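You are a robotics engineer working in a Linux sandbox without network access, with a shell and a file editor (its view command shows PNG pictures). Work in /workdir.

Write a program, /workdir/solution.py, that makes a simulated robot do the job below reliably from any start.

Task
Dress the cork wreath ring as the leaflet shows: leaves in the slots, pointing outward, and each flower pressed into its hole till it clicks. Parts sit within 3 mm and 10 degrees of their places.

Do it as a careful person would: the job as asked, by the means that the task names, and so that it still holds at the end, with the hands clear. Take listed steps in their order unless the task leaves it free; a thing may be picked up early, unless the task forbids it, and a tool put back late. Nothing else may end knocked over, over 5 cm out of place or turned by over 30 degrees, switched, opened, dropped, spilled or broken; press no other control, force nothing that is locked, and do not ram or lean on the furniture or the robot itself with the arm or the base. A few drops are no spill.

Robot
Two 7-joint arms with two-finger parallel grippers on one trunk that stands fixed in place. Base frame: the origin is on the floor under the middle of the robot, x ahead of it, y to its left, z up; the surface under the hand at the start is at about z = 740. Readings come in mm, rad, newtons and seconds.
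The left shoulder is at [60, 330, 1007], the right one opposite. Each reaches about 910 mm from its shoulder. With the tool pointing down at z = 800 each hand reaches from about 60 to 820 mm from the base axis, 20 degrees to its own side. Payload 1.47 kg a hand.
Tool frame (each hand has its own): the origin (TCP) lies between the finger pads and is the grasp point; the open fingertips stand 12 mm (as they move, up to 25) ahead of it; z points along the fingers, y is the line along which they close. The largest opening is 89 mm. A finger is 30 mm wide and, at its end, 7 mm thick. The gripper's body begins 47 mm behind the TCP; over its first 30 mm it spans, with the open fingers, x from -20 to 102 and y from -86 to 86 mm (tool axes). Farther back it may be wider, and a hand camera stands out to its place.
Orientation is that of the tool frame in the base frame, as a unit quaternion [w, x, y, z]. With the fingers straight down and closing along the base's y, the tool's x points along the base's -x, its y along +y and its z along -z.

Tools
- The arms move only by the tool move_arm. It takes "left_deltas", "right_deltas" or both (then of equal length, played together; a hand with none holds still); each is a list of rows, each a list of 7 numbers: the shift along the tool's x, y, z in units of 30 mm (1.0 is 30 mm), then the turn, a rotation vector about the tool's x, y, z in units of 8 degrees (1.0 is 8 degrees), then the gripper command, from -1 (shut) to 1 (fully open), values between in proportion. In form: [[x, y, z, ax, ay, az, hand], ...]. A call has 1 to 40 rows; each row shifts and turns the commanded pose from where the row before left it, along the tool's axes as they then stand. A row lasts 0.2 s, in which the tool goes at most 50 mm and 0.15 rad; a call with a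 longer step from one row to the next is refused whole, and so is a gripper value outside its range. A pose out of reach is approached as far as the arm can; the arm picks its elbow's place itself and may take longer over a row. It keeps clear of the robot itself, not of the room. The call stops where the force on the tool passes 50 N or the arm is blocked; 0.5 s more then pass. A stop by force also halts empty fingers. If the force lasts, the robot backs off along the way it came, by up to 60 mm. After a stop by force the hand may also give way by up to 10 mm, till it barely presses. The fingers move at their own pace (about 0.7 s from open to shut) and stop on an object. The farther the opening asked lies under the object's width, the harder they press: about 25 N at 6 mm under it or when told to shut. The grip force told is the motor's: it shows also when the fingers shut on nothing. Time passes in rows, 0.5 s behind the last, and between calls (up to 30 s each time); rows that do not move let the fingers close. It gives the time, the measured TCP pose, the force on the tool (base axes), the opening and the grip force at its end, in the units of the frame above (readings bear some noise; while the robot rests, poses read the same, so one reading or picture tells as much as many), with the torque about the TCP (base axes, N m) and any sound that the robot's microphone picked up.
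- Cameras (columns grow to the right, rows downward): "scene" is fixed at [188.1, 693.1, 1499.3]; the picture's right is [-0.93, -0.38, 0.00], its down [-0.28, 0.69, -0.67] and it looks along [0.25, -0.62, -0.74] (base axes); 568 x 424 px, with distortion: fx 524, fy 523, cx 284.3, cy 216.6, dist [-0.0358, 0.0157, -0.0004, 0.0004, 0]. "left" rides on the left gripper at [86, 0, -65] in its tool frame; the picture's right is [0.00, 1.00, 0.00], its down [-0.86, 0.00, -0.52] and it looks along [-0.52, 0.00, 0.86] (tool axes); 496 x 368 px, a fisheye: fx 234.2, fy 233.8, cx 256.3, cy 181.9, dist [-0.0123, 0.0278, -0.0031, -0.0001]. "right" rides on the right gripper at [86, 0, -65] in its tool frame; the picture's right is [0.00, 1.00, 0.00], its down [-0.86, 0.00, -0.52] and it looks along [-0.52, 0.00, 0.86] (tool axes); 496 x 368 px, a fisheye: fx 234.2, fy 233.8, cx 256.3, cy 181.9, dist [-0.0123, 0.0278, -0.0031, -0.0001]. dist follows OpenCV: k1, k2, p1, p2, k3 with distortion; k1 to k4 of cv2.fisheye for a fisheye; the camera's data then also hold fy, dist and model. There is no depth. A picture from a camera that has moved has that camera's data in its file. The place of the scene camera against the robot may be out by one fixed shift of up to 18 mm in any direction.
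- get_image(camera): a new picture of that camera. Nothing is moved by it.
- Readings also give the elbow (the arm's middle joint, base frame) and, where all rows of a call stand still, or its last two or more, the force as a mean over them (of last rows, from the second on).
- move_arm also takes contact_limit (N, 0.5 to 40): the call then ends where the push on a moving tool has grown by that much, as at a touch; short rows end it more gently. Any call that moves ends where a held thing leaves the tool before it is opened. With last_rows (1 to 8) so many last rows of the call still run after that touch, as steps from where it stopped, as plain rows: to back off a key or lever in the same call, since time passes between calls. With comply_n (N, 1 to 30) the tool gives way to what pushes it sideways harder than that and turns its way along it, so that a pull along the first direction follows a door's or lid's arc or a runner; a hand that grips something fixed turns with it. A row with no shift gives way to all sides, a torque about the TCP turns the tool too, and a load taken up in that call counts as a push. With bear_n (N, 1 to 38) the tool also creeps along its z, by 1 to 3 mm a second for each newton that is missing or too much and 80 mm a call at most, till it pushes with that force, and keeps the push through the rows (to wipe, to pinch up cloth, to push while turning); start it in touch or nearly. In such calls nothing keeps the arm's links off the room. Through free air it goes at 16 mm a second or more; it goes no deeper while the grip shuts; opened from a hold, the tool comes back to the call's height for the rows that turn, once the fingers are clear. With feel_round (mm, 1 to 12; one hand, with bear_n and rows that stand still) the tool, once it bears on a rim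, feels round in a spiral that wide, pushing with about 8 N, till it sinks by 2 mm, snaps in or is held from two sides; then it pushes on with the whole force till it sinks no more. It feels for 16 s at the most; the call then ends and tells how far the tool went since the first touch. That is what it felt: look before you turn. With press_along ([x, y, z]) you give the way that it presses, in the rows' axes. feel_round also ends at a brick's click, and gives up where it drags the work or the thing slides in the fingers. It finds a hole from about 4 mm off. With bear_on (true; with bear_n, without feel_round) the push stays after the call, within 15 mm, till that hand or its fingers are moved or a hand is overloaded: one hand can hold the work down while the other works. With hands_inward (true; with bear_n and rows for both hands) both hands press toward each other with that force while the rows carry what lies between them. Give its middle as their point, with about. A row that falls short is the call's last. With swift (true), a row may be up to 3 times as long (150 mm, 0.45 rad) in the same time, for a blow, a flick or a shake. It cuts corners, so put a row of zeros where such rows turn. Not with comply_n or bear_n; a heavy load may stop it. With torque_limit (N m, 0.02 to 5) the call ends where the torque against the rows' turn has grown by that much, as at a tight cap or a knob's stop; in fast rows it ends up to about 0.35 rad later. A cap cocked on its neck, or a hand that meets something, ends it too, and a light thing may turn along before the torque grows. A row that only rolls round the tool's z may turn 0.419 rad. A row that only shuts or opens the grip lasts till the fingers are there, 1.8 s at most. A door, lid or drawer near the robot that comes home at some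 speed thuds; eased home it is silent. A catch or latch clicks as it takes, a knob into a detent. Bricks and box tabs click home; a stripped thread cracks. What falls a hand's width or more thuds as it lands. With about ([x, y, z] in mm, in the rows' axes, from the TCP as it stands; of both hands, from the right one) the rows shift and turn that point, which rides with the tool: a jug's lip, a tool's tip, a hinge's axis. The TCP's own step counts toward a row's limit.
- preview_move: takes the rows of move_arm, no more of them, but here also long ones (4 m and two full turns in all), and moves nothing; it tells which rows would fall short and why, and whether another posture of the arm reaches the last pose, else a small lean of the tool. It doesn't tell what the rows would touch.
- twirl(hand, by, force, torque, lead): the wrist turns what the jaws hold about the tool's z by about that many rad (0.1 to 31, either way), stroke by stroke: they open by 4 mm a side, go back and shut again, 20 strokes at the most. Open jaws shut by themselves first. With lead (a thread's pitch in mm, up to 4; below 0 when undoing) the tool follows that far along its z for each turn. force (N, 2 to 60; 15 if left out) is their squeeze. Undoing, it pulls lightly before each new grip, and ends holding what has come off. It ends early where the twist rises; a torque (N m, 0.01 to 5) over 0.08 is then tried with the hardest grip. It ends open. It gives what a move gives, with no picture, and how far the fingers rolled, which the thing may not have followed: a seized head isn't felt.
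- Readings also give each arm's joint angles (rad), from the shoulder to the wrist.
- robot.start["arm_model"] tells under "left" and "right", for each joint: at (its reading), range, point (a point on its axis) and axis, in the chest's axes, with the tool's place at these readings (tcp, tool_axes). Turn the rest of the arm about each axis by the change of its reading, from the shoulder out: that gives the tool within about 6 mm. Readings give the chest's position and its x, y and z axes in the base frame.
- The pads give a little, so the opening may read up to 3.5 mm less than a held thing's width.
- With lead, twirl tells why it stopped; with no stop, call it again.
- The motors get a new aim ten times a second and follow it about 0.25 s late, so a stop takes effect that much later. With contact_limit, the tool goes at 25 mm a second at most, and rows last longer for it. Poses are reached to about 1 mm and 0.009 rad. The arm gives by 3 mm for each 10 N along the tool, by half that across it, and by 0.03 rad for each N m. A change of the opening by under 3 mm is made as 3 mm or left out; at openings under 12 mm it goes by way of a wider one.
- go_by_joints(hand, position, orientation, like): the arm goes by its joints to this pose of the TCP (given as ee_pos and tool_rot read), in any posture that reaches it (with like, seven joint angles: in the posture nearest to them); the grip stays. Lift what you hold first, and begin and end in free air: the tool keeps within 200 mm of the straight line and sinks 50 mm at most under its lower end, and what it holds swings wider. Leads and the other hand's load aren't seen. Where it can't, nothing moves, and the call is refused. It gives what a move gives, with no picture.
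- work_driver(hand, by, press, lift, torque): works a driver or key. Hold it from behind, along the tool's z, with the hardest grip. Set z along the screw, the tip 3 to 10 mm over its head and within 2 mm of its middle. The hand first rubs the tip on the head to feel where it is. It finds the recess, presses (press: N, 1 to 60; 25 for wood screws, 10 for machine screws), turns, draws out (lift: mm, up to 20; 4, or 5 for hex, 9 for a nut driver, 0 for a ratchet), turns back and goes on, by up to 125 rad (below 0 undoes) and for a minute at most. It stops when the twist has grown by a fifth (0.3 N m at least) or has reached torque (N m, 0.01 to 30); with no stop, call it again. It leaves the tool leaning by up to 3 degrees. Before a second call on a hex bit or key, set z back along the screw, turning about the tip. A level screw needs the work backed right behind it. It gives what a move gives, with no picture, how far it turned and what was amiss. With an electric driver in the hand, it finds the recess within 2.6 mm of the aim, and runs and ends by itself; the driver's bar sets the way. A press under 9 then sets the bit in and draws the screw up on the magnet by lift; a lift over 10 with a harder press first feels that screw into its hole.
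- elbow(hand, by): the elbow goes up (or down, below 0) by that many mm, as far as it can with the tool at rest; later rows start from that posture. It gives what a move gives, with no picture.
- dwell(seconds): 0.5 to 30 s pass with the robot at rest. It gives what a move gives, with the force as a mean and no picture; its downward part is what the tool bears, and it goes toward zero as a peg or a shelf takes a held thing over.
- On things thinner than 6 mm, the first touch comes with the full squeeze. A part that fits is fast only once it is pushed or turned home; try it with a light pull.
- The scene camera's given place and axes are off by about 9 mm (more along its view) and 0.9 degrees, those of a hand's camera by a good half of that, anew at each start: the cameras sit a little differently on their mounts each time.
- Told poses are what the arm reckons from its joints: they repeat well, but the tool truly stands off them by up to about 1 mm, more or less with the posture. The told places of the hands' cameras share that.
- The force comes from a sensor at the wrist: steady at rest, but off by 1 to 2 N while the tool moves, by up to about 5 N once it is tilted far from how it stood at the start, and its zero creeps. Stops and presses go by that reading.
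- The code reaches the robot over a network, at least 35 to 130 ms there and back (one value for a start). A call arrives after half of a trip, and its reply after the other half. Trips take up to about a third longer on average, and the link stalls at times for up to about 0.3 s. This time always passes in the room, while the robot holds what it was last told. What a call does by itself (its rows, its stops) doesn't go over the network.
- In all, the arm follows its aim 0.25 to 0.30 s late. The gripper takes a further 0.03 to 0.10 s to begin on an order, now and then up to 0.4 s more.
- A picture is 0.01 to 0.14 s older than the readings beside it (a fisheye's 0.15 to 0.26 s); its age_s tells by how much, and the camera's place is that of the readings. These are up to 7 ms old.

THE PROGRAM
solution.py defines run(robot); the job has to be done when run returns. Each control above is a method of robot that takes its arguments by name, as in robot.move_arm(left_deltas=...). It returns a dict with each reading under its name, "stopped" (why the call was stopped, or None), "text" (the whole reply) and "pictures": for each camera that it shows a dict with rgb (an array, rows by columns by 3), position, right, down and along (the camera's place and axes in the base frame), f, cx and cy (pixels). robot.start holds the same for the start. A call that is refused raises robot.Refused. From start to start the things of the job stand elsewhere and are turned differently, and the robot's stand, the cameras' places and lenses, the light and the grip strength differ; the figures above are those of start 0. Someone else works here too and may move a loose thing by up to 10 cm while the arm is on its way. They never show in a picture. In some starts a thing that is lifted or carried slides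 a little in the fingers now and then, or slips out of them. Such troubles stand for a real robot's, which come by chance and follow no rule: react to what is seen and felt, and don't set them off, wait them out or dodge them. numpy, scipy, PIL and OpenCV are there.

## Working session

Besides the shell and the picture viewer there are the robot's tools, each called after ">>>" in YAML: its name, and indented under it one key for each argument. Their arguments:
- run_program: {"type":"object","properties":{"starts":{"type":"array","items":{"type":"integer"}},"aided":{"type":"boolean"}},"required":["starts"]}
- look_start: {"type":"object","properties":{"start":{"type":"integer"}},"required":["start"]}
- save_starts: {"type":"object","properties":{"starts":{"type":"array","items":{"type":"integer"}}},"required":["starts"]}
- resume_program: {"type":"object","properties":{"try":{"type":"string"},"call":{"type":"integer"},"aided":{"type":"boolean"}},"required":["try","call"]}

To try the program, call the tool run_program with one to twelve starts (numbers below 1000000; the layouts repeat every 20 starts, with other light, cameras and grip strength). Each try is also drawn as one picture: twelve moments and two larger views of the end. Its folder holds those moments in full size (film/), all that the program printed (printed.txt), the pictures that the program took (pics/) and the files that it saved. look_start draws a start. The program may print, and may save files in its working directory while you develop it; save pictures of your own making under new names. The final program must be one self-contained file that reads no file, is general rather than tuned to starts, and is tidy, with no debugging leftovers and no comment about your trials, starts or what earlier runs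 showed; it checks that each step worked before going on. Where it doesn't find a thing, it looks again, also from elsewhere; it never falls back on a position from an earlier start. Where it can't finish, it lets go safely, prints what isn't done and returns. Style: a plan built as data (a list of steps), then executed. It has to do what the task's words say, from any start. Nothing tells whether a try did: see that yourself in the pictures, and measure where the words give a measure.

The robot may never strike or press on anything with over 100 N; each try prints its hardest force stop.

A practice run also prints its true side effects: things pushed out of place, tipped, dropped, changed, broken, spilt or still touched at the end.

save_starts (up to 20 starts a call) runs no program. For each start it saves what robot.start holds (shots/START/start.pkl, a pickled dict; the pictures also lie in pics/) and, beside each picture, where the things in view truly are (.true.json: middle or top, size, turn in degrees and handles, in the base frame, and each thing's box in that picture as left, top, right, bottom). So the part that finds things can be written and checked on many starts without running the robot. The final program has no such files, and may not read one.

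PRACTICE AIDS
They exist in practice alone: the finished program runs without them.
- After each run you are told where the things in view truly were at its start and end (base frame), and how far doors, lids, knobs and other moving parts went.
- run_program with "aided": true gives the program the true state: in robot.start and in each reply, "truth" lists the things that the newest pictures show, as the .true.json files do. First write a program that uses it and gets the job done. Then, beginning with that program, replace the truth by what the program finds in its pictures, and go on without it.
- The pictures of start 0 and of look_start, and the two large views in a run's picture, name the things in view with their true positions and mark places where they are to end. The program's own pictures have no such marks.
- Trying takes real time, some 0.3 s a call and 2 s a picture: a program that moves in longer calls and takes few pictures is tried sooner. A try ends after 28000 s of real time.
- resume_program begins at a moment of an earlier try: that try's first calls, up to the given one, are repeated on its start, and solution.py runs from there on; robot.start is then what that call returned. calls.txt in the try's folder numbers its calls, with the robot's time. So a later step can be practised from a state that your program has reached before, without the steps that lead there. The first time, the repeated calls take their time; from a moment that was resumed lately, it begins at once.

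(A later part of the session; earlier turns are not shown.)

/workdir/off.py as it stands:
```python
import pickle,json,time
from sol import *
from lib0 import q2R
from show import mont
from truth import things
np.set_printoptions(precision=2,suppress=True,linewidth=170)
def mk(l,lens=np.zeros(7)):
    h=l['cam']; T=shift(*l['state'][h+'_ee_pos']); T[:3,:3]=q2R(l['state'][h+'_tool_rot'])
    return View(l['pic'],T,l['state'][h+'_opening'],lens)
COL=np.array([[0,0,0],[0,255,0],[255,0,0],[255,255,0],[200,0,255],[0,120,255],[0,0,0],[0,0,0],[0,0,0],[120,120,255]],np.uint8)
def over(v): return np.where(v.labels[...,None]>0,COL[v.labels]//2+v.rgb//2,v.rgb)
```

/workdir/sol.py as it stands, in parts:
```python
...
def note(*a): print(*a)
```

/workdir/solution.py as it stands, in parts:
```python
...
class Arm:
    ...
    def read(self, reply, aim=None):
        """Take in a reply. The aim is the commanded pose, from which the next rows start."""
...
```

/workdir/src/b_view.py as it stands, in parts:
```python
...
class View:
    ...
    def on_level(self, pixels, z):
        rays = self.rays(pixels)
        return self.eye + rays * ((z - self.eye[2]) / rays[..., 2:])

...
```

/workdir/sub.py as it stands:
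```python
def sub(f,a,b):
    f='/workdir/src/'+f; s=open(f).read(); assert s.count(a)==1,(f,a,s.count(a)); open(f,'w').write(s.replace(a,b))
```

```bash
cd /workdir; sed -n 1050,1575p solution.py
```

```text
class Loose:
    """A part that has been spotted. After one snag any grasp will do, after two the far arm tries."""
    kind: str
    middle: np.ndarray
    snags: int = 0


class Site:
    """Both arms, and what they have seen of the table."""

    def __init__(self, robot):
        self.arms, self.busy = [Arm(robot, side) for side in ('left', 'right')], None
        self.ring, self.boards, self.tall, self.overview = None, [], np.full(GRID.shape[:2], TABLE), []
        self.loose, self.missed, self.filled, self.outlooks = [], [], {}, cycle(OUTLOOKS)

    def use(self, arm):
        """Give the middle of the table to this arm."""
        if self.busy not in (None, arm):
            self.busy.park(0 if self.ring is None else self.ring[1, 3])
        self.busy = arm
        return arm

    def other(self, arm):
        return self.arms[arm is self.arms[0]]

    def seek_ring(self, arm):
        """Look for the ring from above: where it was last, then elsewhere."""
        points = [(470, 0), (560, 100), (560, -80), (400, 120), (400, -100)]
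        for point, twist in product(points if self.ring is None else [self.ring[:2, 3]] + points, (100, 260)):
            view = arm.look_from(arm.hovering((*point, 1000), twist, 15))
            ring = find_ring([view])
            if ring is not None:
                ring = match_leaves(view, ring, [name for name, kind in self.filled.items() if kind == 'leaf'])
                self.ring = match_marks(dark_marks(view, ring), ring, 12)[0]
                return
        raise Trouble('the ring is not to be found')

    def calibrate(self, arm):
        """Find how the hand's camera truly sits, from the ring's holes seen from several sides."""
        arm.lens = np.zeros(7)
        self.seek_ring(self.use(arm))
        views = [arm.look_from(arm.hovering((*self.ring[:2, 3], z), twist, pitch)) for z, twist, pitch in
                 ((870, 50, 0), (930, 115, 18), (880, 180, -10), (900, 245, 18), (870, 310, 0))]
        ring, lens = self.ring, arm.lens
        for gate in (30, 8):
            sightings = []
            for view in views:
                view.adjust(lens)
                pairs = match_marks(dark_marks(view, ring), ring, gate)[1]
                if len(pairs) > 5:
                    sightings.append((view, list(pairs), view.pixels(list(pairs.values()))))
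            if len(sightings) < 4:
                raise Trouble(f'the {arm.side} camera saw too little of the ring')
            lens, ring, error = calibrate(sightings, ring)
        if error > 0.3:
            raise Trouble(f'the views of the {arm.side} camera do not agree')
        arm.lens, self.ring = lens, ring

    def look_for_loose(self, arm, pose):
        """A view in which the parts that sit in the ring do not count."""
        view = arm.look_from(pose)
        for name, kind in self.filled.items():
            view.ignore(seat(self.ring, name), SHAPES[kind].pieces)
        return view

    def survey(self):
        """Look over the whole table for the boards, the parts and whatever is in the way."""
        views, (x, y), outlooks = [], self.ring[:2, 3], next(self.outlooks)
        for arm in sorted(self.arms, key=lambda arm: arm is not self.busy):
            self.use(arm)
            for ahead, aside, twist, pitch in outlooks:
                point = (np.clip(x, 440, 560) + ahead, np.clip(y, -80, 100) + arm.sign * aside, 1060)
                views.append(self.look_for_loose(arm, arm.hovering(point, 180 + arm.sign * twist, pitch)))
        self.overview = self.overview or views
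        self.boards, self.tall = find_boards(views), tall_things(self.overview + views, self.ring)
        self.loose = [Loose(kind, middle) for kind in SHAPES for middle in spot_parts(views, kind)]
        for arm in self.arms:
            arm.ground = Ground(self.tall)

    def heights(self, loose, with_ring=True):
        """A height map of the table with these loose parts on it."""
        heights = self.tall.copy()

        def stand(area, top):
            heights[area] = np.maximum(heights[area], top)

        for board in self.boards:
            stand(on_board(board), BOARD_TOP)
        if with_ring:
            stand(near(self.ring[:, 3], RING_OUTER + 1) & ~near(self.ring[:, 3], RING_INNER - 1), RING_TOP)
            for name, kind in self.filled.items():
                for x, radius, top in ((0, 8, 16), (20, 14, 14), (42, 14, 14)) if kind == 'leaf' else [(0, 24, 38)]:
                    stand(near(place(seat(self.ring, name), (x, 0, 0)), radius), RING_TOP + top)
        for spot in loose:
            radius, top = (34, 778) if spot.kind == 'leaf' else (25, 797)
            stand(near(spot.middle, radius), top)
        return heights

    def surroundings(self, part, views):
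        """The ground round a part, as close views show it."""
        middle, pieces = place(part.pose, SHAPES[part.kind].middle), SHAPES[part.kind].pieces
        flowers = [Loose(kind, at) for kind in SHAPES if kind != 'leaf' for at in spot_parts(views, kind)]
        flowers = [spot for spot in flowers if 25 < norm((spot.middle - middle)[:2]) < 110]
        heights = self.heights(flowers + [spot for spot in self.loose if norm((spot.middle - middle)[:2]) > 100])

        def other_leaves(view):
            return (view.labels == LABELS['leaf']) & ~grow(view.draw(part.pose, pieces), 5)

        leaves = grow(shrink(share(views, other_leaves, 763) > 0.55, 1), 2) & near(middle, 110)
        heights[leaves] = np.maximum(heights[leaves], 778)
        return Ground(heights)

    def examine(self, arm, spot):
        """Look at a part from three sides. Gives the part, or None, and the views."""
        arm.asked = 89
        poses = arm.viewpoints(spot.middle)
        if not poses:
            return None, []
        self.other(self.use(arm)).make_way(spot.middle)
        views = [self.look_for_loose(arm, pose) for pose in poses]
        part = locate(spot.kind, views, spot.middle)
        return (part if part and part.quality > 0.7 else None), views

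    def sight(self, view, name):
        """A place on the ring as a close view shows it, or None if the view does not bear it out."""
        ring, pairs = match_marks(dark_marks(view, self.ring), self.ring, 12)
        index = list(PLACES).index(name)
        if name.startswith('slot'):
            pairs.pop(index, None)
            found = len(pairs) > 3 and sum(norm(MARKS[k] - MARKS[index]) < 100 for k in pairs) > 1
        else:
            seated = [place(seat(ring, other), (30, 0, 9)) for other, kind in self.filled.items() if kind == 'leaf']
            labels = view.labels_at(np.reshape(seated, (-1, 3)))
            found = index in pairs and (labels == PLAIN).sum() <= (labels == LABELS['leaf']).sum()
        if not found:
            return None
        self.ring = ring
        weights = (10 + norm(MARKS[list(pairs)] - MARKS[index], axis=1)) ** -4.0
        return shift(*np.average(list(pairs.values()) - place(ring, MARKS[list(pairs)]), 0, weights)) @ seat(ring, name)

    def inspect(self):
        """See that every part is still in its place; a place without its part counts as open again."""
        arm = self.use(self.busy)
        arm.asked = 89
        self.seek_ring(arm)
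        views = [arm.look(), arm.look_from(arm.hovering((*self.ring[:2, 3], 1000), 200, 15))]
        for name, kind in list(self.filled.items()):
            patch = box((22, 44), (-6, 6), (9, 9), 3) if kind == 'leaf' else box((-15, 15), (-15, 15), (26, 26), 5)
            labels = np.concatenate([view.labels_at(place(seat(self.ring, name), patch)) for view in views])
            if (labels == LABELS[kind]).sum() <= (labels == PLAIN).sum() / (1 if kind == 'leaf' else 3):
                del self.filled[name]


# ---------------------------------------------------------------- the handling

# Where the peg is set down on one try after another, from where the place is seen.
DITHER = ((0, 0), (0.5, 0), (0, 0), (-0.8, 0), (0.8, 0), (0, 0.7), (0, -0.7), (1.7, 0), (-1.7, 0),
          (0, 1.3), (0, -1.3))

# The turns in which a part may be laid down, the handiest first.
LEAF_LAYINGS = [turn(y=18), turn(y=8) @ turn(x=180), turn(x=90), turn(x=-90)]
FLOWER_LAYINGS = [turn(y=side * angle) for angle in (54, 70, 88, 104, 120, 150, 180) for side in (1, -1)]


class Job(Site):
    def get_ready(self):
        for arm in self.arms:
            arm.park(50)

    def put(self, kind, name):
        """Bring a part of this kind into its place, unless there is one."""
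        if name not in self.filled:
            self.insert(self.fetch(kind, name), name)

    def recover(self):
        """Free both hands and look anew."""
        self.let_go()
        self.seek_ring(self.use(self.busy or self.arms[0]))
        if all(arm.lens.any() for arm in self.arms):
            self.survey()

    def let_go(self):
        for arm in sorted(self.arms, key=lambda arm: arm is not self.busy):
            if arm.grips():
                self.lay_down(self.use(arm))
            arm.load = None
            arm.rise(LOOK_HEIGHT)
            arm.set_fingers(89)

    def stand_clear(self):
        self.let_go()
        for arm in self.arms:
            arm.park(0 if self.ring is None else self.ring[1, 3])

    # -- taking a part

    def fetch(self, kind, name):
        """Take a loose part of this kind, ready for its place. Gives the arm that holds it."""
        for _ in range(24):
            spots = [spot for spot in self.loose if spot.kind == kind and spot.snags < 3]
            if not spots:
                break
            spot = min(spots, key=self.rank)
            arm = self.arms[int(spot.middle[1] < self.ring[1, 3]) ^ (spot.snags == 2)]
            part, views = self.examine(arm, spot)
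            if part is None:
                spot.snags = max(2, spot.snags + 1)
                continue
            spot.middle, ground = place(part.pose, SHAPES[kind].middle), self.surroundings(part, views)
            grasp, taker = best_grasp(arm, ground, placing_grasps(part)), arm
            if grasp is None:
                spot.snags += 1
                if spot.snags == 1 and min(spots, key=self.rank) is not spot:
                    continue
                grasp, taker = best_grasp(arm, ground, carrying_grasps(part)), None
            if grasp is None and kind == 'leaf':
                grasp, taker = best_grasp(arm, ground, passing_grasps(part)), self.other(arm)
            if grasp is None:
                others = chain(placing_grasps(part), passing_grasps(part) if kind == 'leaf' else ())
                if spot.snags < 3 and best_grasp(self.other(arm), ground, others):
                    spot.snags = 2
                else:
                    self.shove(arm, spot, best_grasp(arm, ground, shoves(part, ground, self.ring[:2, 3])))
                continue
            held = grasp.held if taker is arm else inv(BUD_GRASP)
            if taker and not self.facings(taker, kind, held, seat(self.ring, name)):
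                self.drag_ring(taker, kind, held, name)
                spot.snags = max(0, spot.snags - 1)
                continue
            self.grip(arm, part, grasp)
            self.loose.remove(spot)
            if taker is None:
                self.lay_down(arm)
                continue
            if taker is not arm:
                self.pass_over(arm, taker)
            return taker
        raise Trouble(f'no {kind} could be taken')

    def rank(self, spot):
        """Parts on the ring come first, then those on the boards; awkward ones and specks on a cloth come last."""
        on_ring = norm((spot.middle - self.ring[:3, 3])[:2]) < RING_OUTER + 30
        in_rack = any(on_board(board, -20)[cell(spot.middle)] for board in self.boards)
        return spot.snags - 1.5 * on_ring - 0.2 * in_rack + 3 * (self.tall[cell(spot.middle)] > TABLE)

    def shove(self, arm, spot, push):
        """Push a part that is hemmed in, if there is a way to."""
        if push is not None:
            arm.set_fingers(0)
            arm.travel(shift(z=35) @ push.tool)
            arm.lower(push.tool)
            arm.feel(push.held @ push.tool, 6, 2)
            spot.middle, spot.snags = spot.middle + 0.7 * (arm.pose - push.tool)[:3, 3], 1
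            arm.rise(LOOK_HEIGHT)

    def grip(self, arm, part, grasp):
        """Take a part, after a last look. One that was found in the same place twice is taken in any case."""
        arm.set_fingers(grasp.opening)
        view = arm.look_from(shift(z=35) @ grasp.tool)
        middle = place(part.pose, SHAPES[part.kind].middle)
        there = quality(part.kind, part.pose, [Outline(view, part.kind, middle)]) > 0.6
        if not there and all(norm(middle - other) > 4 for other in self.missed):
            self.missed.append(middle)
            raise Trouble(f'the {part.kind} is no longer where it was')
        arm.lower(grasp.tool)
        arm.set_fingers(grasp.width - 7)
        off = (inv(arm.pose) @ grasp.tool)[:3, 3]
        if not arm.holds(grasp.width):
            arm.set_fingers(grasp.opening)
            raise Trouble(f'the fingers did not shut on the {part.kind} as they should')
        arm.load = part.kind, shift(off[0], 0, off[2]) @ grasp.held
        arm.lift(22, 8)
        if not arm.holds(grasp.width):
            raise Trouble(f'the {part.kind} slipped out')

    def pass_over(self, giver, taker):
        """Hand a leaf over above the table, so that the taker gets it by the bud."""
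        kind, held = giver.load
        axes = np.array([held[2, :3], BUD_GRASP[:3, 2], BUD_GRASP[:3, 0]])
        half = np.arccos(np.clip(axes[0] @ axes[1], -1, 1)) / 2
        wanted = [(0, -arm.sign * np.sin(half), -np.cos(half)) for arm in (giver, taker)] + [(0, 0, 1)]
        leaf = shift(np.clip(self.ring[0, 3], 430, 530), self.ring[1, 3] / 2, PARK_HEIGHT - 20)
        leaf[:3, :3] = Rotation.align_vectors(wanted, axes, [1, 1, half > 1.2])[0].as_matrix()
        width = giver.opening
        giver.rise(CARRY_HEIGHT)
        giver.glide(leaf @ inv(held))
        giver.move(leaf @ inv(held))
        leaf, taker.asked = giver.pose @ held, 32
        try:
            taker.travel(leaf @ BUD_GRASP @ shift(z=-110))
            taker.move(leaf @ BUD_GRASP @ shift(z=-30))
            if not giver.holds(width):
                raise Trouble('the leaf slipped out')
            taker.feel(leaf @ BUD_GRASP, 3, 2)
            taker.set_fingers(SHAPES[kind].width - 7)
            off = (inv(taker.pose) @ leaf @ BUD_GRASP)[:3, 3]
            if not taker.holds(SHAPES[kind].width):
                taker.set_fingers(32)
                raise Trouble('the other hand did not get the leaf')
            giver.set_fingers(20)
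            giver.load, taker.load = None, (kind, shift(off[0], 0, off[2]) @ inv(BUD_GRASP))
        finally:
            empty, self.busy = (taker, giver) if giver.load else (giver, taker)
            if norm(empty.aim[:3, 3] - leaf[:3, 3]) < 100:
                empty.move(empty.aim @ shift(z=-110))
            empty.park(self.ring[1, 3])
            self.busy.glide(self.busy.hovering((*leaf[:2, 3], PARK_HEIGHT - 50), self.busy.twist(self.busy.aim)))

    def lay_down(self, arm):
        """Lay the held part on a board, or else inside the ring, if possible so that it is easy to take again."""
        kind, held = arm.load
        shape, width, heights = SHAPES[kind], round(arm.opening), self.heights(self.loose)
        ground, room = Ground(heights), elbow_room(heights == BOARD_TOP)
        handy = np.minimum(room, 50) - abs(norm(GRID - arm.shoulder[:2], axis=-1) - 440) / 20
        patches = [(*at, BOARD_TOP) for at in peaks(handy * (room > 28), 0, 45, 8)]
        pose = next(chain(*(self.layings(arm, ground, places, width)
                            for places in (patches, [(*self.ring[:2, 3], TABLE)]))), None)
        if pose is None:
            raise Trouble(f'there is no room to lay the {kind} down')
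        arm.travel(shift(z=25) @ pose @ inv(held))
        for limit in (2, 4):
            if (arm.pose @ held)[2, 3] > pose[2, 3] + 4:
                arm.feel(shift(z=-8) @ pose @ inv(held), limit, 1.5)
        for opening in (max(13, width + 2), width + 14):
            arm.set_fingers(opening)
        arm.load = None
        self.loose.insert(0, Loose(kind, place(pose, shape.middle)))
        arm.move(arm.aim @ shift(z=-35), 12)

    def layings(self, arm, ground, patches, width):
        """Poses in which the arm can lay its part on one of the patches, the best first."""
        kind, held = arm.load
        shape, rests = SHAPES[kind], LEAF_LAYINGS if kind == 'leaf' else FLOWER_LAYINGS
        for choosy, rest, patch in product((True, False), rests, patches):
            if tilt(rest @ inv(held)) < 125:
                continue
            rest = rest @ inv(shift(*shape.middle))
            rest = shift(z=-place(rest, np.vstack([*shape.pieces, shape.peg]))[:, 2].min()) @ rest
            options = []
            for yaw in range(0, 360, 30):
                pose = shift(*patch) @ turn(z=yaw) @ rest
                laying = best_grasp(arm, ground, [Grasp(0, pose @ inv(held), held, width + 14, width)])
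                taking = best_grasp(arm, ground, placing_grasps(Part(kind, pose, 1))) if choosy and laying else laying
                if taking:
                    options.append((laying.cost + taking.cost, yaw, pose))
            if options:
                yield min(options)[2]

    # -- the ring

    def facings(self, arm, kind, held, target):
        """The turns on a place in which the arm reaches it, the easiest first."""
        tools = [(target @ facing @ inv(held), facing) for facing in ring_facings(kind)]
        return [facing for tool, facing in sorted(tools, key=lambda pair: arm.strain(pair[0])) if arm.works_at(tool)]

    def drag_ring(self, arm, kind, held, name):
        """Hook a hand into the ring and draw it as little as will bring the places within reach."""
        heights, centre = self.heights(self.loose, with_ring=False), self.ring[:2, 3]
        limits = [(room, min(least, room[cell(centre)] - 2)) for room, least in
                  ((elbow_room(heights == TABLE), RING_OUTER + 6), (elbow_room(heights <= BOARD_TOP), RING_OUTER + 46))]
        front = min([board.pose[0, 3] for board in self.boards], default=centre[0]) - 80
        spare = 15 * compass(arm.bearing(centre))

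        def serves(move, names):
            path, ring = cell(centre + np.linspace(0, 1, 8)[:, None] * move), shift(*(move + spare)) @ self.ring
            return (centre[0] + move[0] > front and all(room[path].min() >= least for room, least in limits)
                    and all(self.facings(arm, kind, held, seat(ring, other)) for other in names))

        moves = sorted(box((-160, 60), (-140, 140), (0, 0), 9.9)[::2, :2], key=norm)
        wanted = [[other for other in PLACES if other[:4] == name[:4] and other not in self.filled], [name]]
        move = next((move for names in wanted for move in moves if serves(move, names)), None)
        if move is None:
            raise Trouble(f'{name} cannot be brought within reach')
        way = np.r_[compass(heading(move)), 0]
        hooks = [tool_pose((*centre, TABLE + 32) + 30 * way, heading(move) + side) for side in (90, -90)]
        hook = min(hooks, key=self.use(arm).strain)
        arm.travel(shift(z=LOOK_HEIGHT - hook[2, 3]) @ hook)
        arm.set_fingers(0)
        try:
            arm.lower(hook)
            arm.feel(shift(*(norm(move) + 22) * way) @ hook, 12, 5)
            arm.move(shift(*-20 * way) @ arm.aim)
        finally:
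            arm.rise(LOOK_HEIGHT)
        arm.asked = 89
        self.seek_ring(arm)

    # -- putting a part in

    def line_up(self, arm, name):
        """Hover beside a place and see it and the held part together. Gives the pose that the part is to have."""
        for back, high, lost in ((0, 0, False), (5, 6, False), (0, 0, True), (5, 6, False), (10, 14, False)):
            if lost:
                self.seek_ring(arm)
            kind, held = arm.load
            facings = self.facings(arm, kind, held, seat(self.ring, name))
            if not facings:
                raise Trouble(f'{name} is out of reach')
            hover = shift((-15 if kind == 'leaf' else 4) + back, 0, high + 11 - SHAPES[kind].peg[2])
            goal = seat(self.ring, name) @ facings[0] @ hover @ inv(held)
            if norm(goal[:3, 3] - arm.aim[:3, 3]) > 35:
                arm.travel(shift(z=30) @ goal)
            arm.lower(goal)
            if not arm.holds(SHAPES[kind].width):
                raise Trouble(f'the {kind} slipped out')
            view = arm.look()
            target, pose = self.sight(view, name), measure_held(view, kind, view.tool @ held)
            if pose is not None:
                arm.load = kind, inv(view.tool) @ pose
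                change = inv(held) @ arm.load[1]
            if target is not None and pose is not None:
                return target @ facings[0]
        raise Trouble(f'{name} and the {arm.load[0]} could not be lined up')

    def insert(self, arm, name):
        kind = arm.load[0]
        shape, depth = SHAPES[kind], -SHAPES[kind].peg[2]

        def height():
            return (arm.pose @ arm.load[1] @ (*shape.peg, 1))[2] - RING_TOP

        def push(limit, most):
            """Gives how far the part sank."""
            before = height()
            arm.feel(shift(z=-min(most, before + depth + 3)) @ arm.aim, limit, 0.8)
            return before - height()

        arm.clicked = False
        for attempt, dither in enumerate(DITHER):
            target = self.line_up(arm, name)
            arm.move(target @ shift(*dither, depth + height()) @ inv(arm.load[1]))
            push(3, 32)
            while -8 < height() < 1.5 and push(6, 8) > 0.5:
                pass
            if height() <= -8:
                break
            # The peg stands on the ring's top, which shows how low it hangs in the hand.
            if attempt == 1 or not -4 < height() < 0:
                arm.load = kind, inv(arm.pose) @ shift(z=-height()) @ arm.pose @ arm.load[1]
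            arm.lift(11 - height())
        else:
            raise Trouble(f'the {kind} does not go into {name}')
        for limit in (5, 8) if kind == 'leaf' else (8, 13, 20):
            if not (height() < 1 - depth if kind == 'leaf' else arm.clicked):
                push(limit, 7)
        arm.set_fingers(shape.width + 12)
        arm.load = None
        arm.lift(50)
        if kind == 'leaf':
            self.check_leaf(arm.look(), name, target)
        elif not arm.clicked:
            self.press_home(arm, target)
        self.filled[name] = kind

    def press_home(self, arm, target):
        """Press on a flower with the shut fingertips till it clicks."""
        over = tool_pose(place(target, (0, 0, 80)), tool_angles(arm.aim)[2])
        arm.move(shift(z=25) @ over)
        arm.set_fingers(0)
        arm.move(over)
        for limit in (12, 22, 34):
            if not arm.clicked:
                arm.feel(shift(z=-27) @ over, limit, 1)
        arm.move(shift(z=25) @ over)
        arm.set_fingers(89)
        if not arm.clicked:
            raise Trouble('the flower did not click')

    def check_leaf(self, view, name, target):
        """See that a leaf sits in its slot and points outward."""
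        seen = self.sight(view, name)
        target = target if seen is None else seen
        outlines = [Outline(view, 'leaf', place(target, SHAPES['leaf'].middle))]
        pose = fit_pose('leaf', target, outlines, np.array([9, 9, 0.02, 0.02, 0.02, 9]))
        error = inv(target) @ pose
        if norm(error[:3, 3]) > 3.5 or norm(rotation_vector(error)) > 9 or quality('leaf', pose, outlines) < 0.6:
            raise Trouble(f'the leaf does not sit in {name}')


# ---------------------------------------------------------------- the plan

Step = namedtuple('Step', 'action arguments', defaults=[()])
TRIES = 6


def opening_steps(job):
    return [Step(job.get_ready), *(Step(job.calibrate, (arm,)) for arm in job.arms), Step(job.survey)]


def dressing_steps(job):
    """The leaflet's steps. After each the wreath is inspected, and whatever is missing is put in again."""
    steps, puts = [], []
    for kind, names in LEAFLET:
        # Awkward leaves come last and by the right hand, so the places nearest to it are kept for them.
        names = sorted(names, key=lambda name: -norm(seat(job.ring, name)[:3, 3] - job.arms[1].shoulder))
        new = [Step(job.put, (kind, name)) for name in names]
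        puts += new
        steps += new + [Step(job.inspect)] + puts
    return steps


def execute(job, step):
    """Do a step, looking anew after each trouble. Tells whether it worked."""
    for attempt in range(TRIES):
        try:
            if attempt or any(arm.load for arm in job.arms):
                job.recover()
            step.action(*step.arguments)
            return True
        except Exception as trouble:  # a refused call or a failed fit also ends only this attempt
            print(f'{step.action.__name__}: {trouble}')
    return False


def run(robot):
    job = Job(robot)
    if all(execute(job, step) for step in opening_steps(job)):
        given_up = []
        for step in dressing_steps(job):
            if step not in given_up and not execute(job, step):
                given_up.append(step)
    execute(job, Step(job.stand_clear))
    missing = [f'{kind} in {name}' for kind, names in LEAFLET for name in names if name not in job.filled]
    print('Not done: ' + ', '.join(missing) if missing else 'The wreath is dressed.')
```

```bash
cd /workdir; cat lv.py | head -30; python3 lv.py 032_start216 "[69,70,71,72,73,74,75,76,77]" 3 1.2; python3 - <<'E'
import ast,sys
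src=open('solution.py').read()
t=ast.parse(src)
for f in ast.walk(t):
    if isinstance(f,ast.FunctionDef):
        st={n.id for n in ast.walk(f) if isinstance(n,ast.Name) and isinstance(n.ctx,ast.Store)}
        ld={n.id for n in ast.walk(f) if isinstance(n,ast.Name) and isinstance(n.ctx,ast.Load)}
        args={a.arg for a in f.args.args}-{'self'}
        u=(st|args)-ld-{'_'}
        if u: print(f.name,u)
import re
names=[n.name for n in ast.walk(t) if isinstance(n,(ast.FunctionDef,ast.ClassDef))]
for n in t.body:
    if isinstance(n,ast.Assign):
        names+= [x.id for tg in n.targets for x in ast.walk(tg) if isinstance(x,ast.Name)]
for n in set(names):
    if len(re.findall(r'\b'+n+r'\b',src))<2: print('unused',n)
E
grep -n "change" src/g_job.py; cat final.py
```

```text
from off import *
import glob
def LV(run,n,lens=None):
    p,t,o,l=pickle.load(open(f'{glob.glob("runs/"+run+"*")[0]}/views/{n}.pkl','rb')); return View(p,t,o,l if lens is None else lens)
if __name__=='__main__':
    import sys
    run=sys.argv[1]; idx=eval(sys.argv[2]); cols=int(sys.argv[3]); sc=float(sys.argv[4]); crop=eval(sys.argv[5]) if len(sys.argv)>5 else None
    ims=[]
    for i in idx:
        im=LV(run,i).rgb
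        if crop: im=im[crop[1]:crop[3],crop[0]:crop[2]]
        im=cv2.resize(im,None,fx=sc,fy=sc,interpolation=cv2.INTER_CUBIC); cv2.putText(im,str(i),(4,16),0,.55,(255,255,0),1); ims.append(im)
    mont(ims,'v/m.png',cols)
dark_marks {'count'}
line_up {'change'}
unused run
unused on_level
269:                change = inv(held) @ arm.load[1]
270:                note('held', place(change, SHAPES[kind].peg) - SHAPES[kind].peg, rotation_vector(change))
import glob,re
src=''.join(open(f).read() for f in sorted(glob.glob('/workdir/src/[a-y]_*.py')))
drop=('note(','locate.found','self.force = ')
src=''.join(l for l in src.splitlines(True) if not l.strip().startswith(drop)).replace(' as refusal:',':')
assert 'note(' not in src and '.force' not in src
open('/workdir/solution.py','w').write(src)
compile(src,'solution.py','exec')
```

View /workdir/v/m.png

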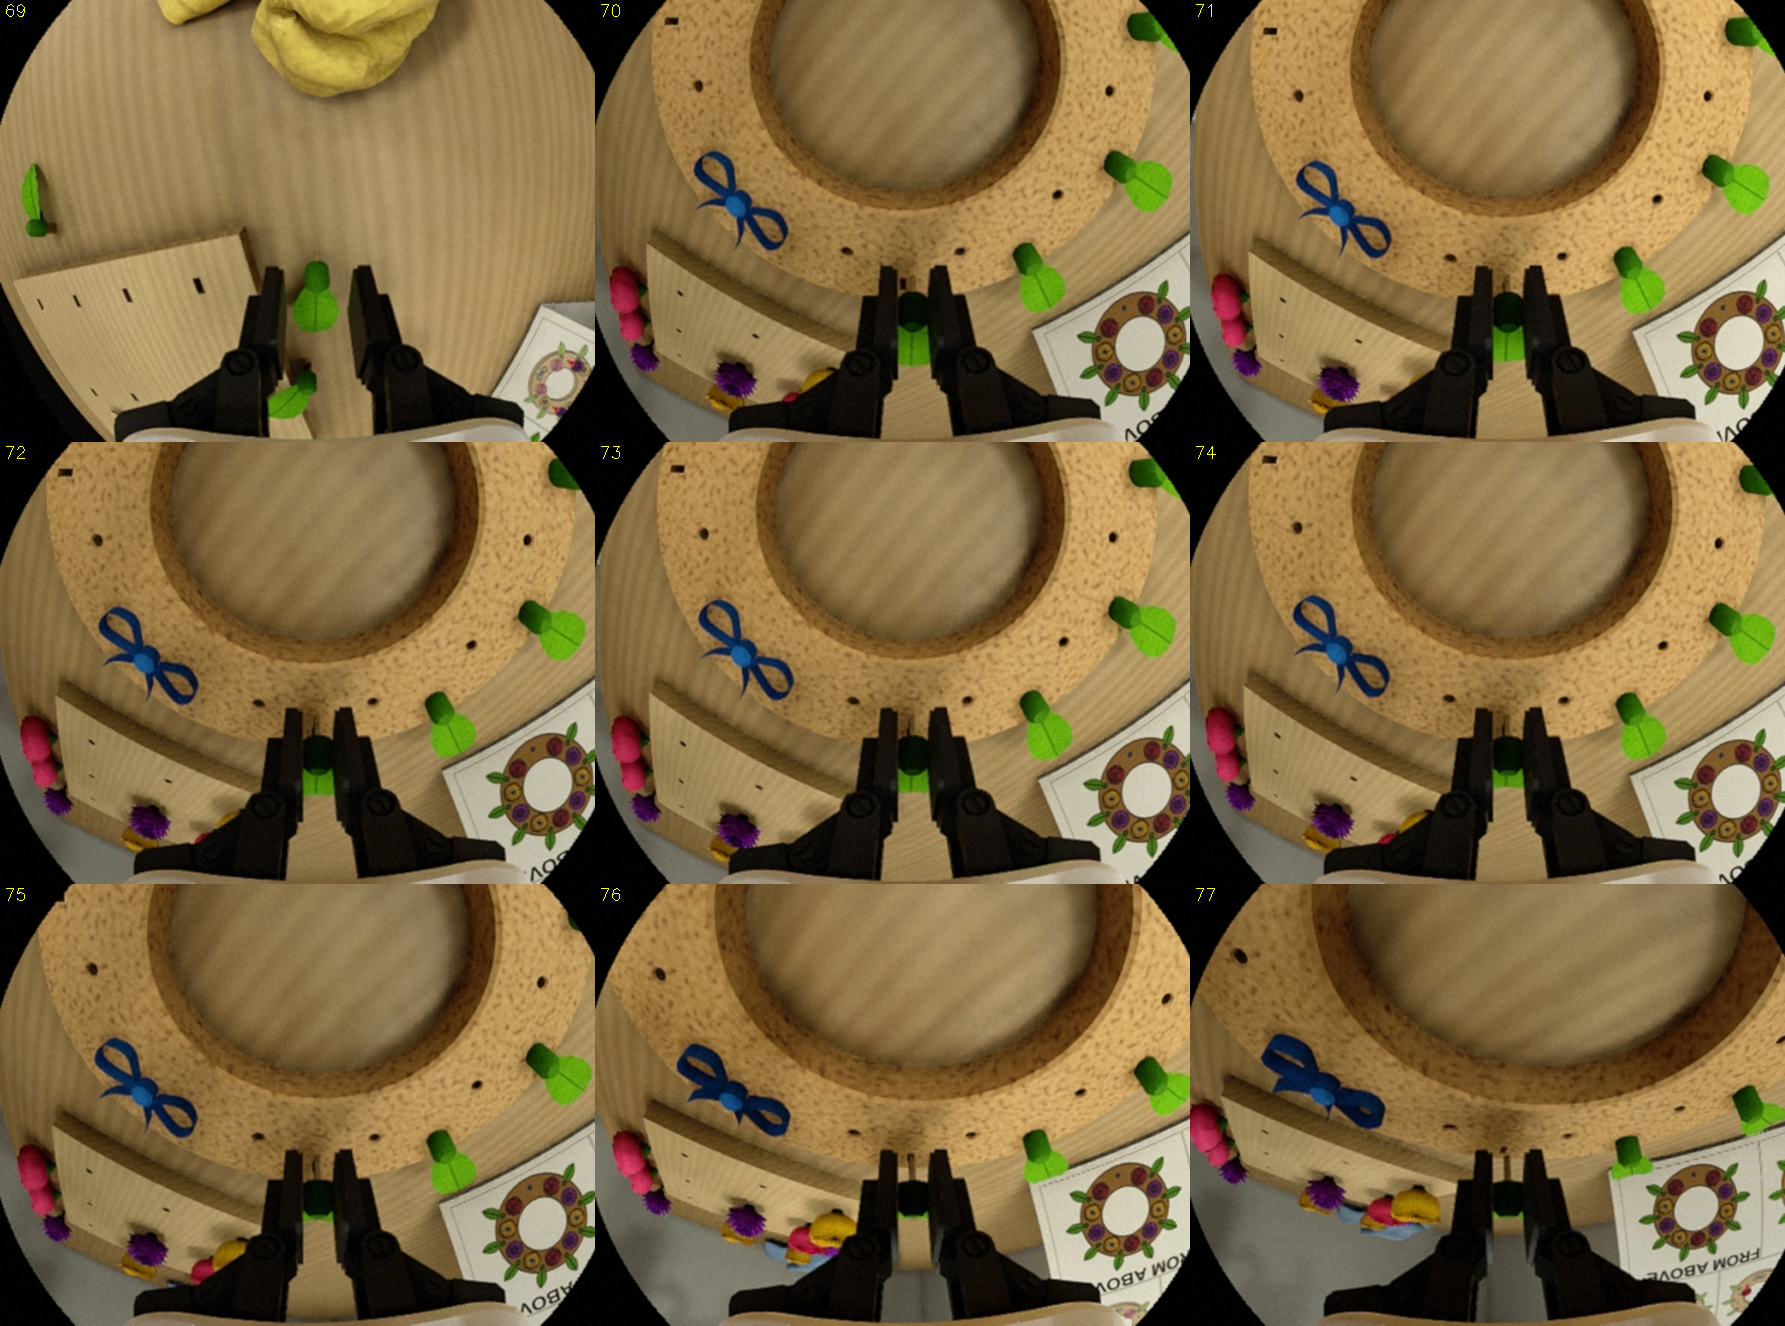

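```bash
cd /workdir; python3 lv.py 032_start216 "[57,58,70,71,72,73,74,75,76,77]" 5 4.5 "(228,205,302,305)"; grep -n "on_level\|count, blobs" src/*.py
```

```text
src/b_view.py:71:    def on_level(self, pixels, z):
src/b_view.py:223:    count, blobs, stats, _ = cv2.connectedComponentsWithStats(((dark > 0.42) & (cork > 0.25)).astype(np.uint8))
```

View /workdir/v/m.png

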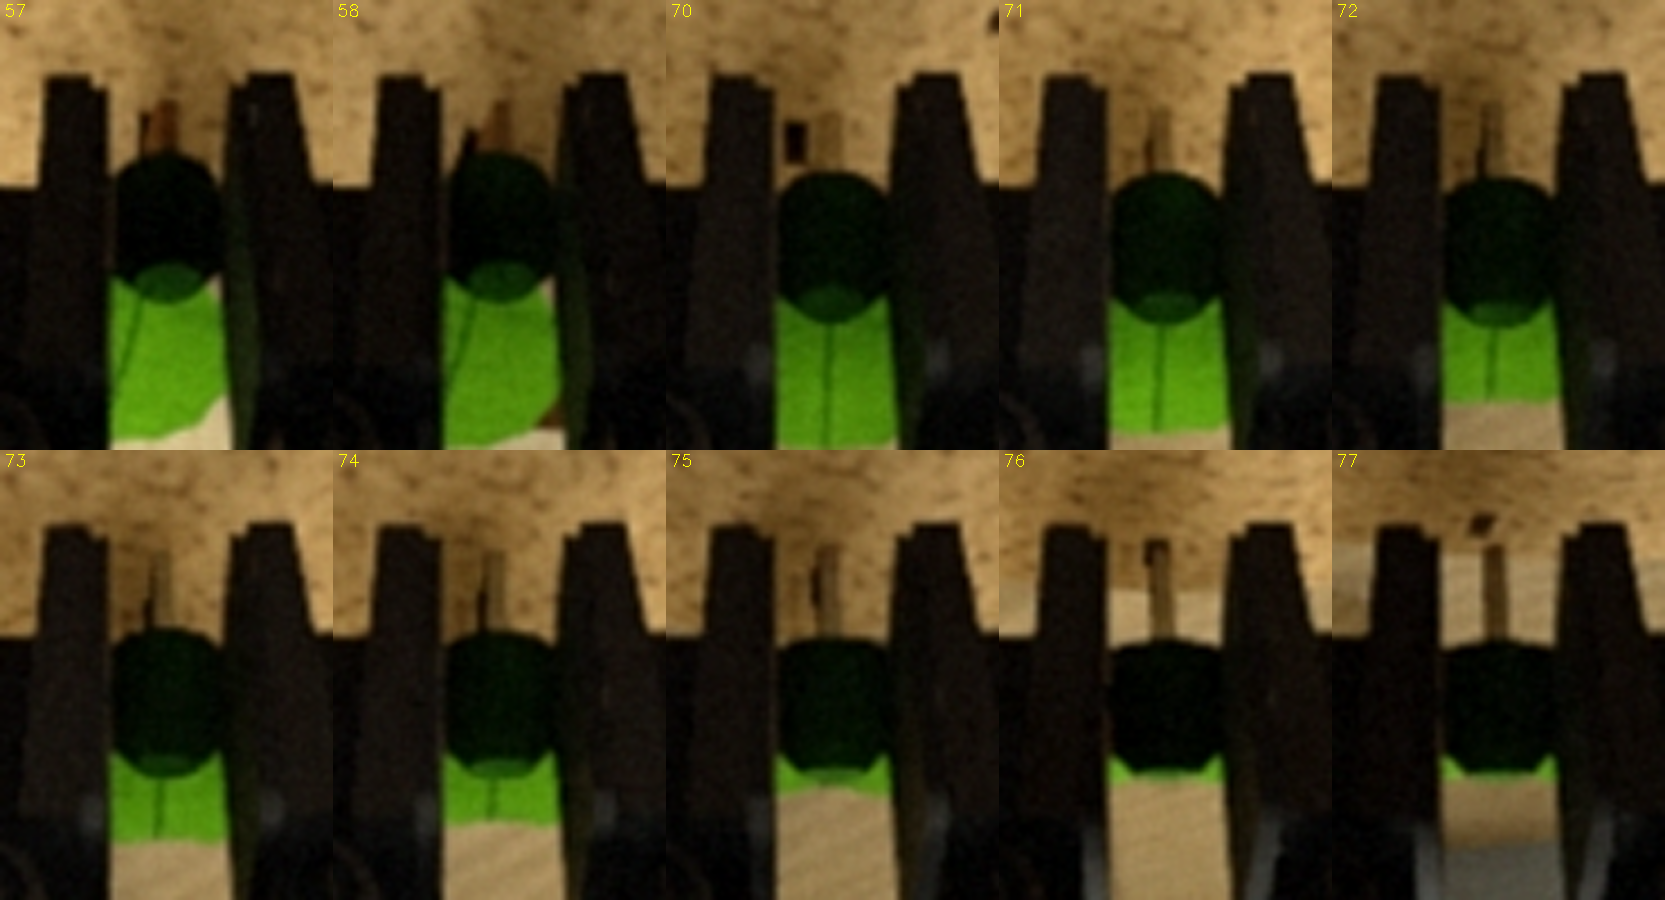

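```bash
cd /workdir; sed -n 68,76p src/b_view.py; python3 - <<'E'
from sub import sub
sub('b_view.py','''    def on_level(self, pixels, z):
        rays = self.rays(pixels)
        return self.eye + rays * ((z - self.eye[2]) / rays[..., 2:])

''','')
sub('b_view.py','count, blobs, stats, _ =','_, blobs, stats, _ =')
s=open('final.py').read().replace("drop=('note(',","drop=('note(','change = inv(held)',")
open('final.py','w').write(s)
E
python3 final.py; wc -l solution.py; grep -n "change = \|on_level\|note\|truth\|pickle\|open(" solution.py; awk 'length>120' solution.py | wc -l; python3 -c "import solution"; cp solution.py final_v2.py; md5sum solution.py
```

```text
        local = np.concatenate([flat * (np.sin(angle) / radius)[..., None], np.cos(angle)[..., None]], -1)
        return local @ self.pose[:3, :3].T

    def on_level(self, pixels, z):
        rays = self.rays(pixels)
        return self.eye + rays * ((z - self.eye[2]) / rays[..., 2:])

    def colours(self):
        return self.rgb.astype(np.float32) / self.wood
1568 solution.py
433:        change = (field[here] * field[there] < 0) & valid[here] & valid[there]
0
f02326472e1a9f35337c1627b152742a  solution.py
```

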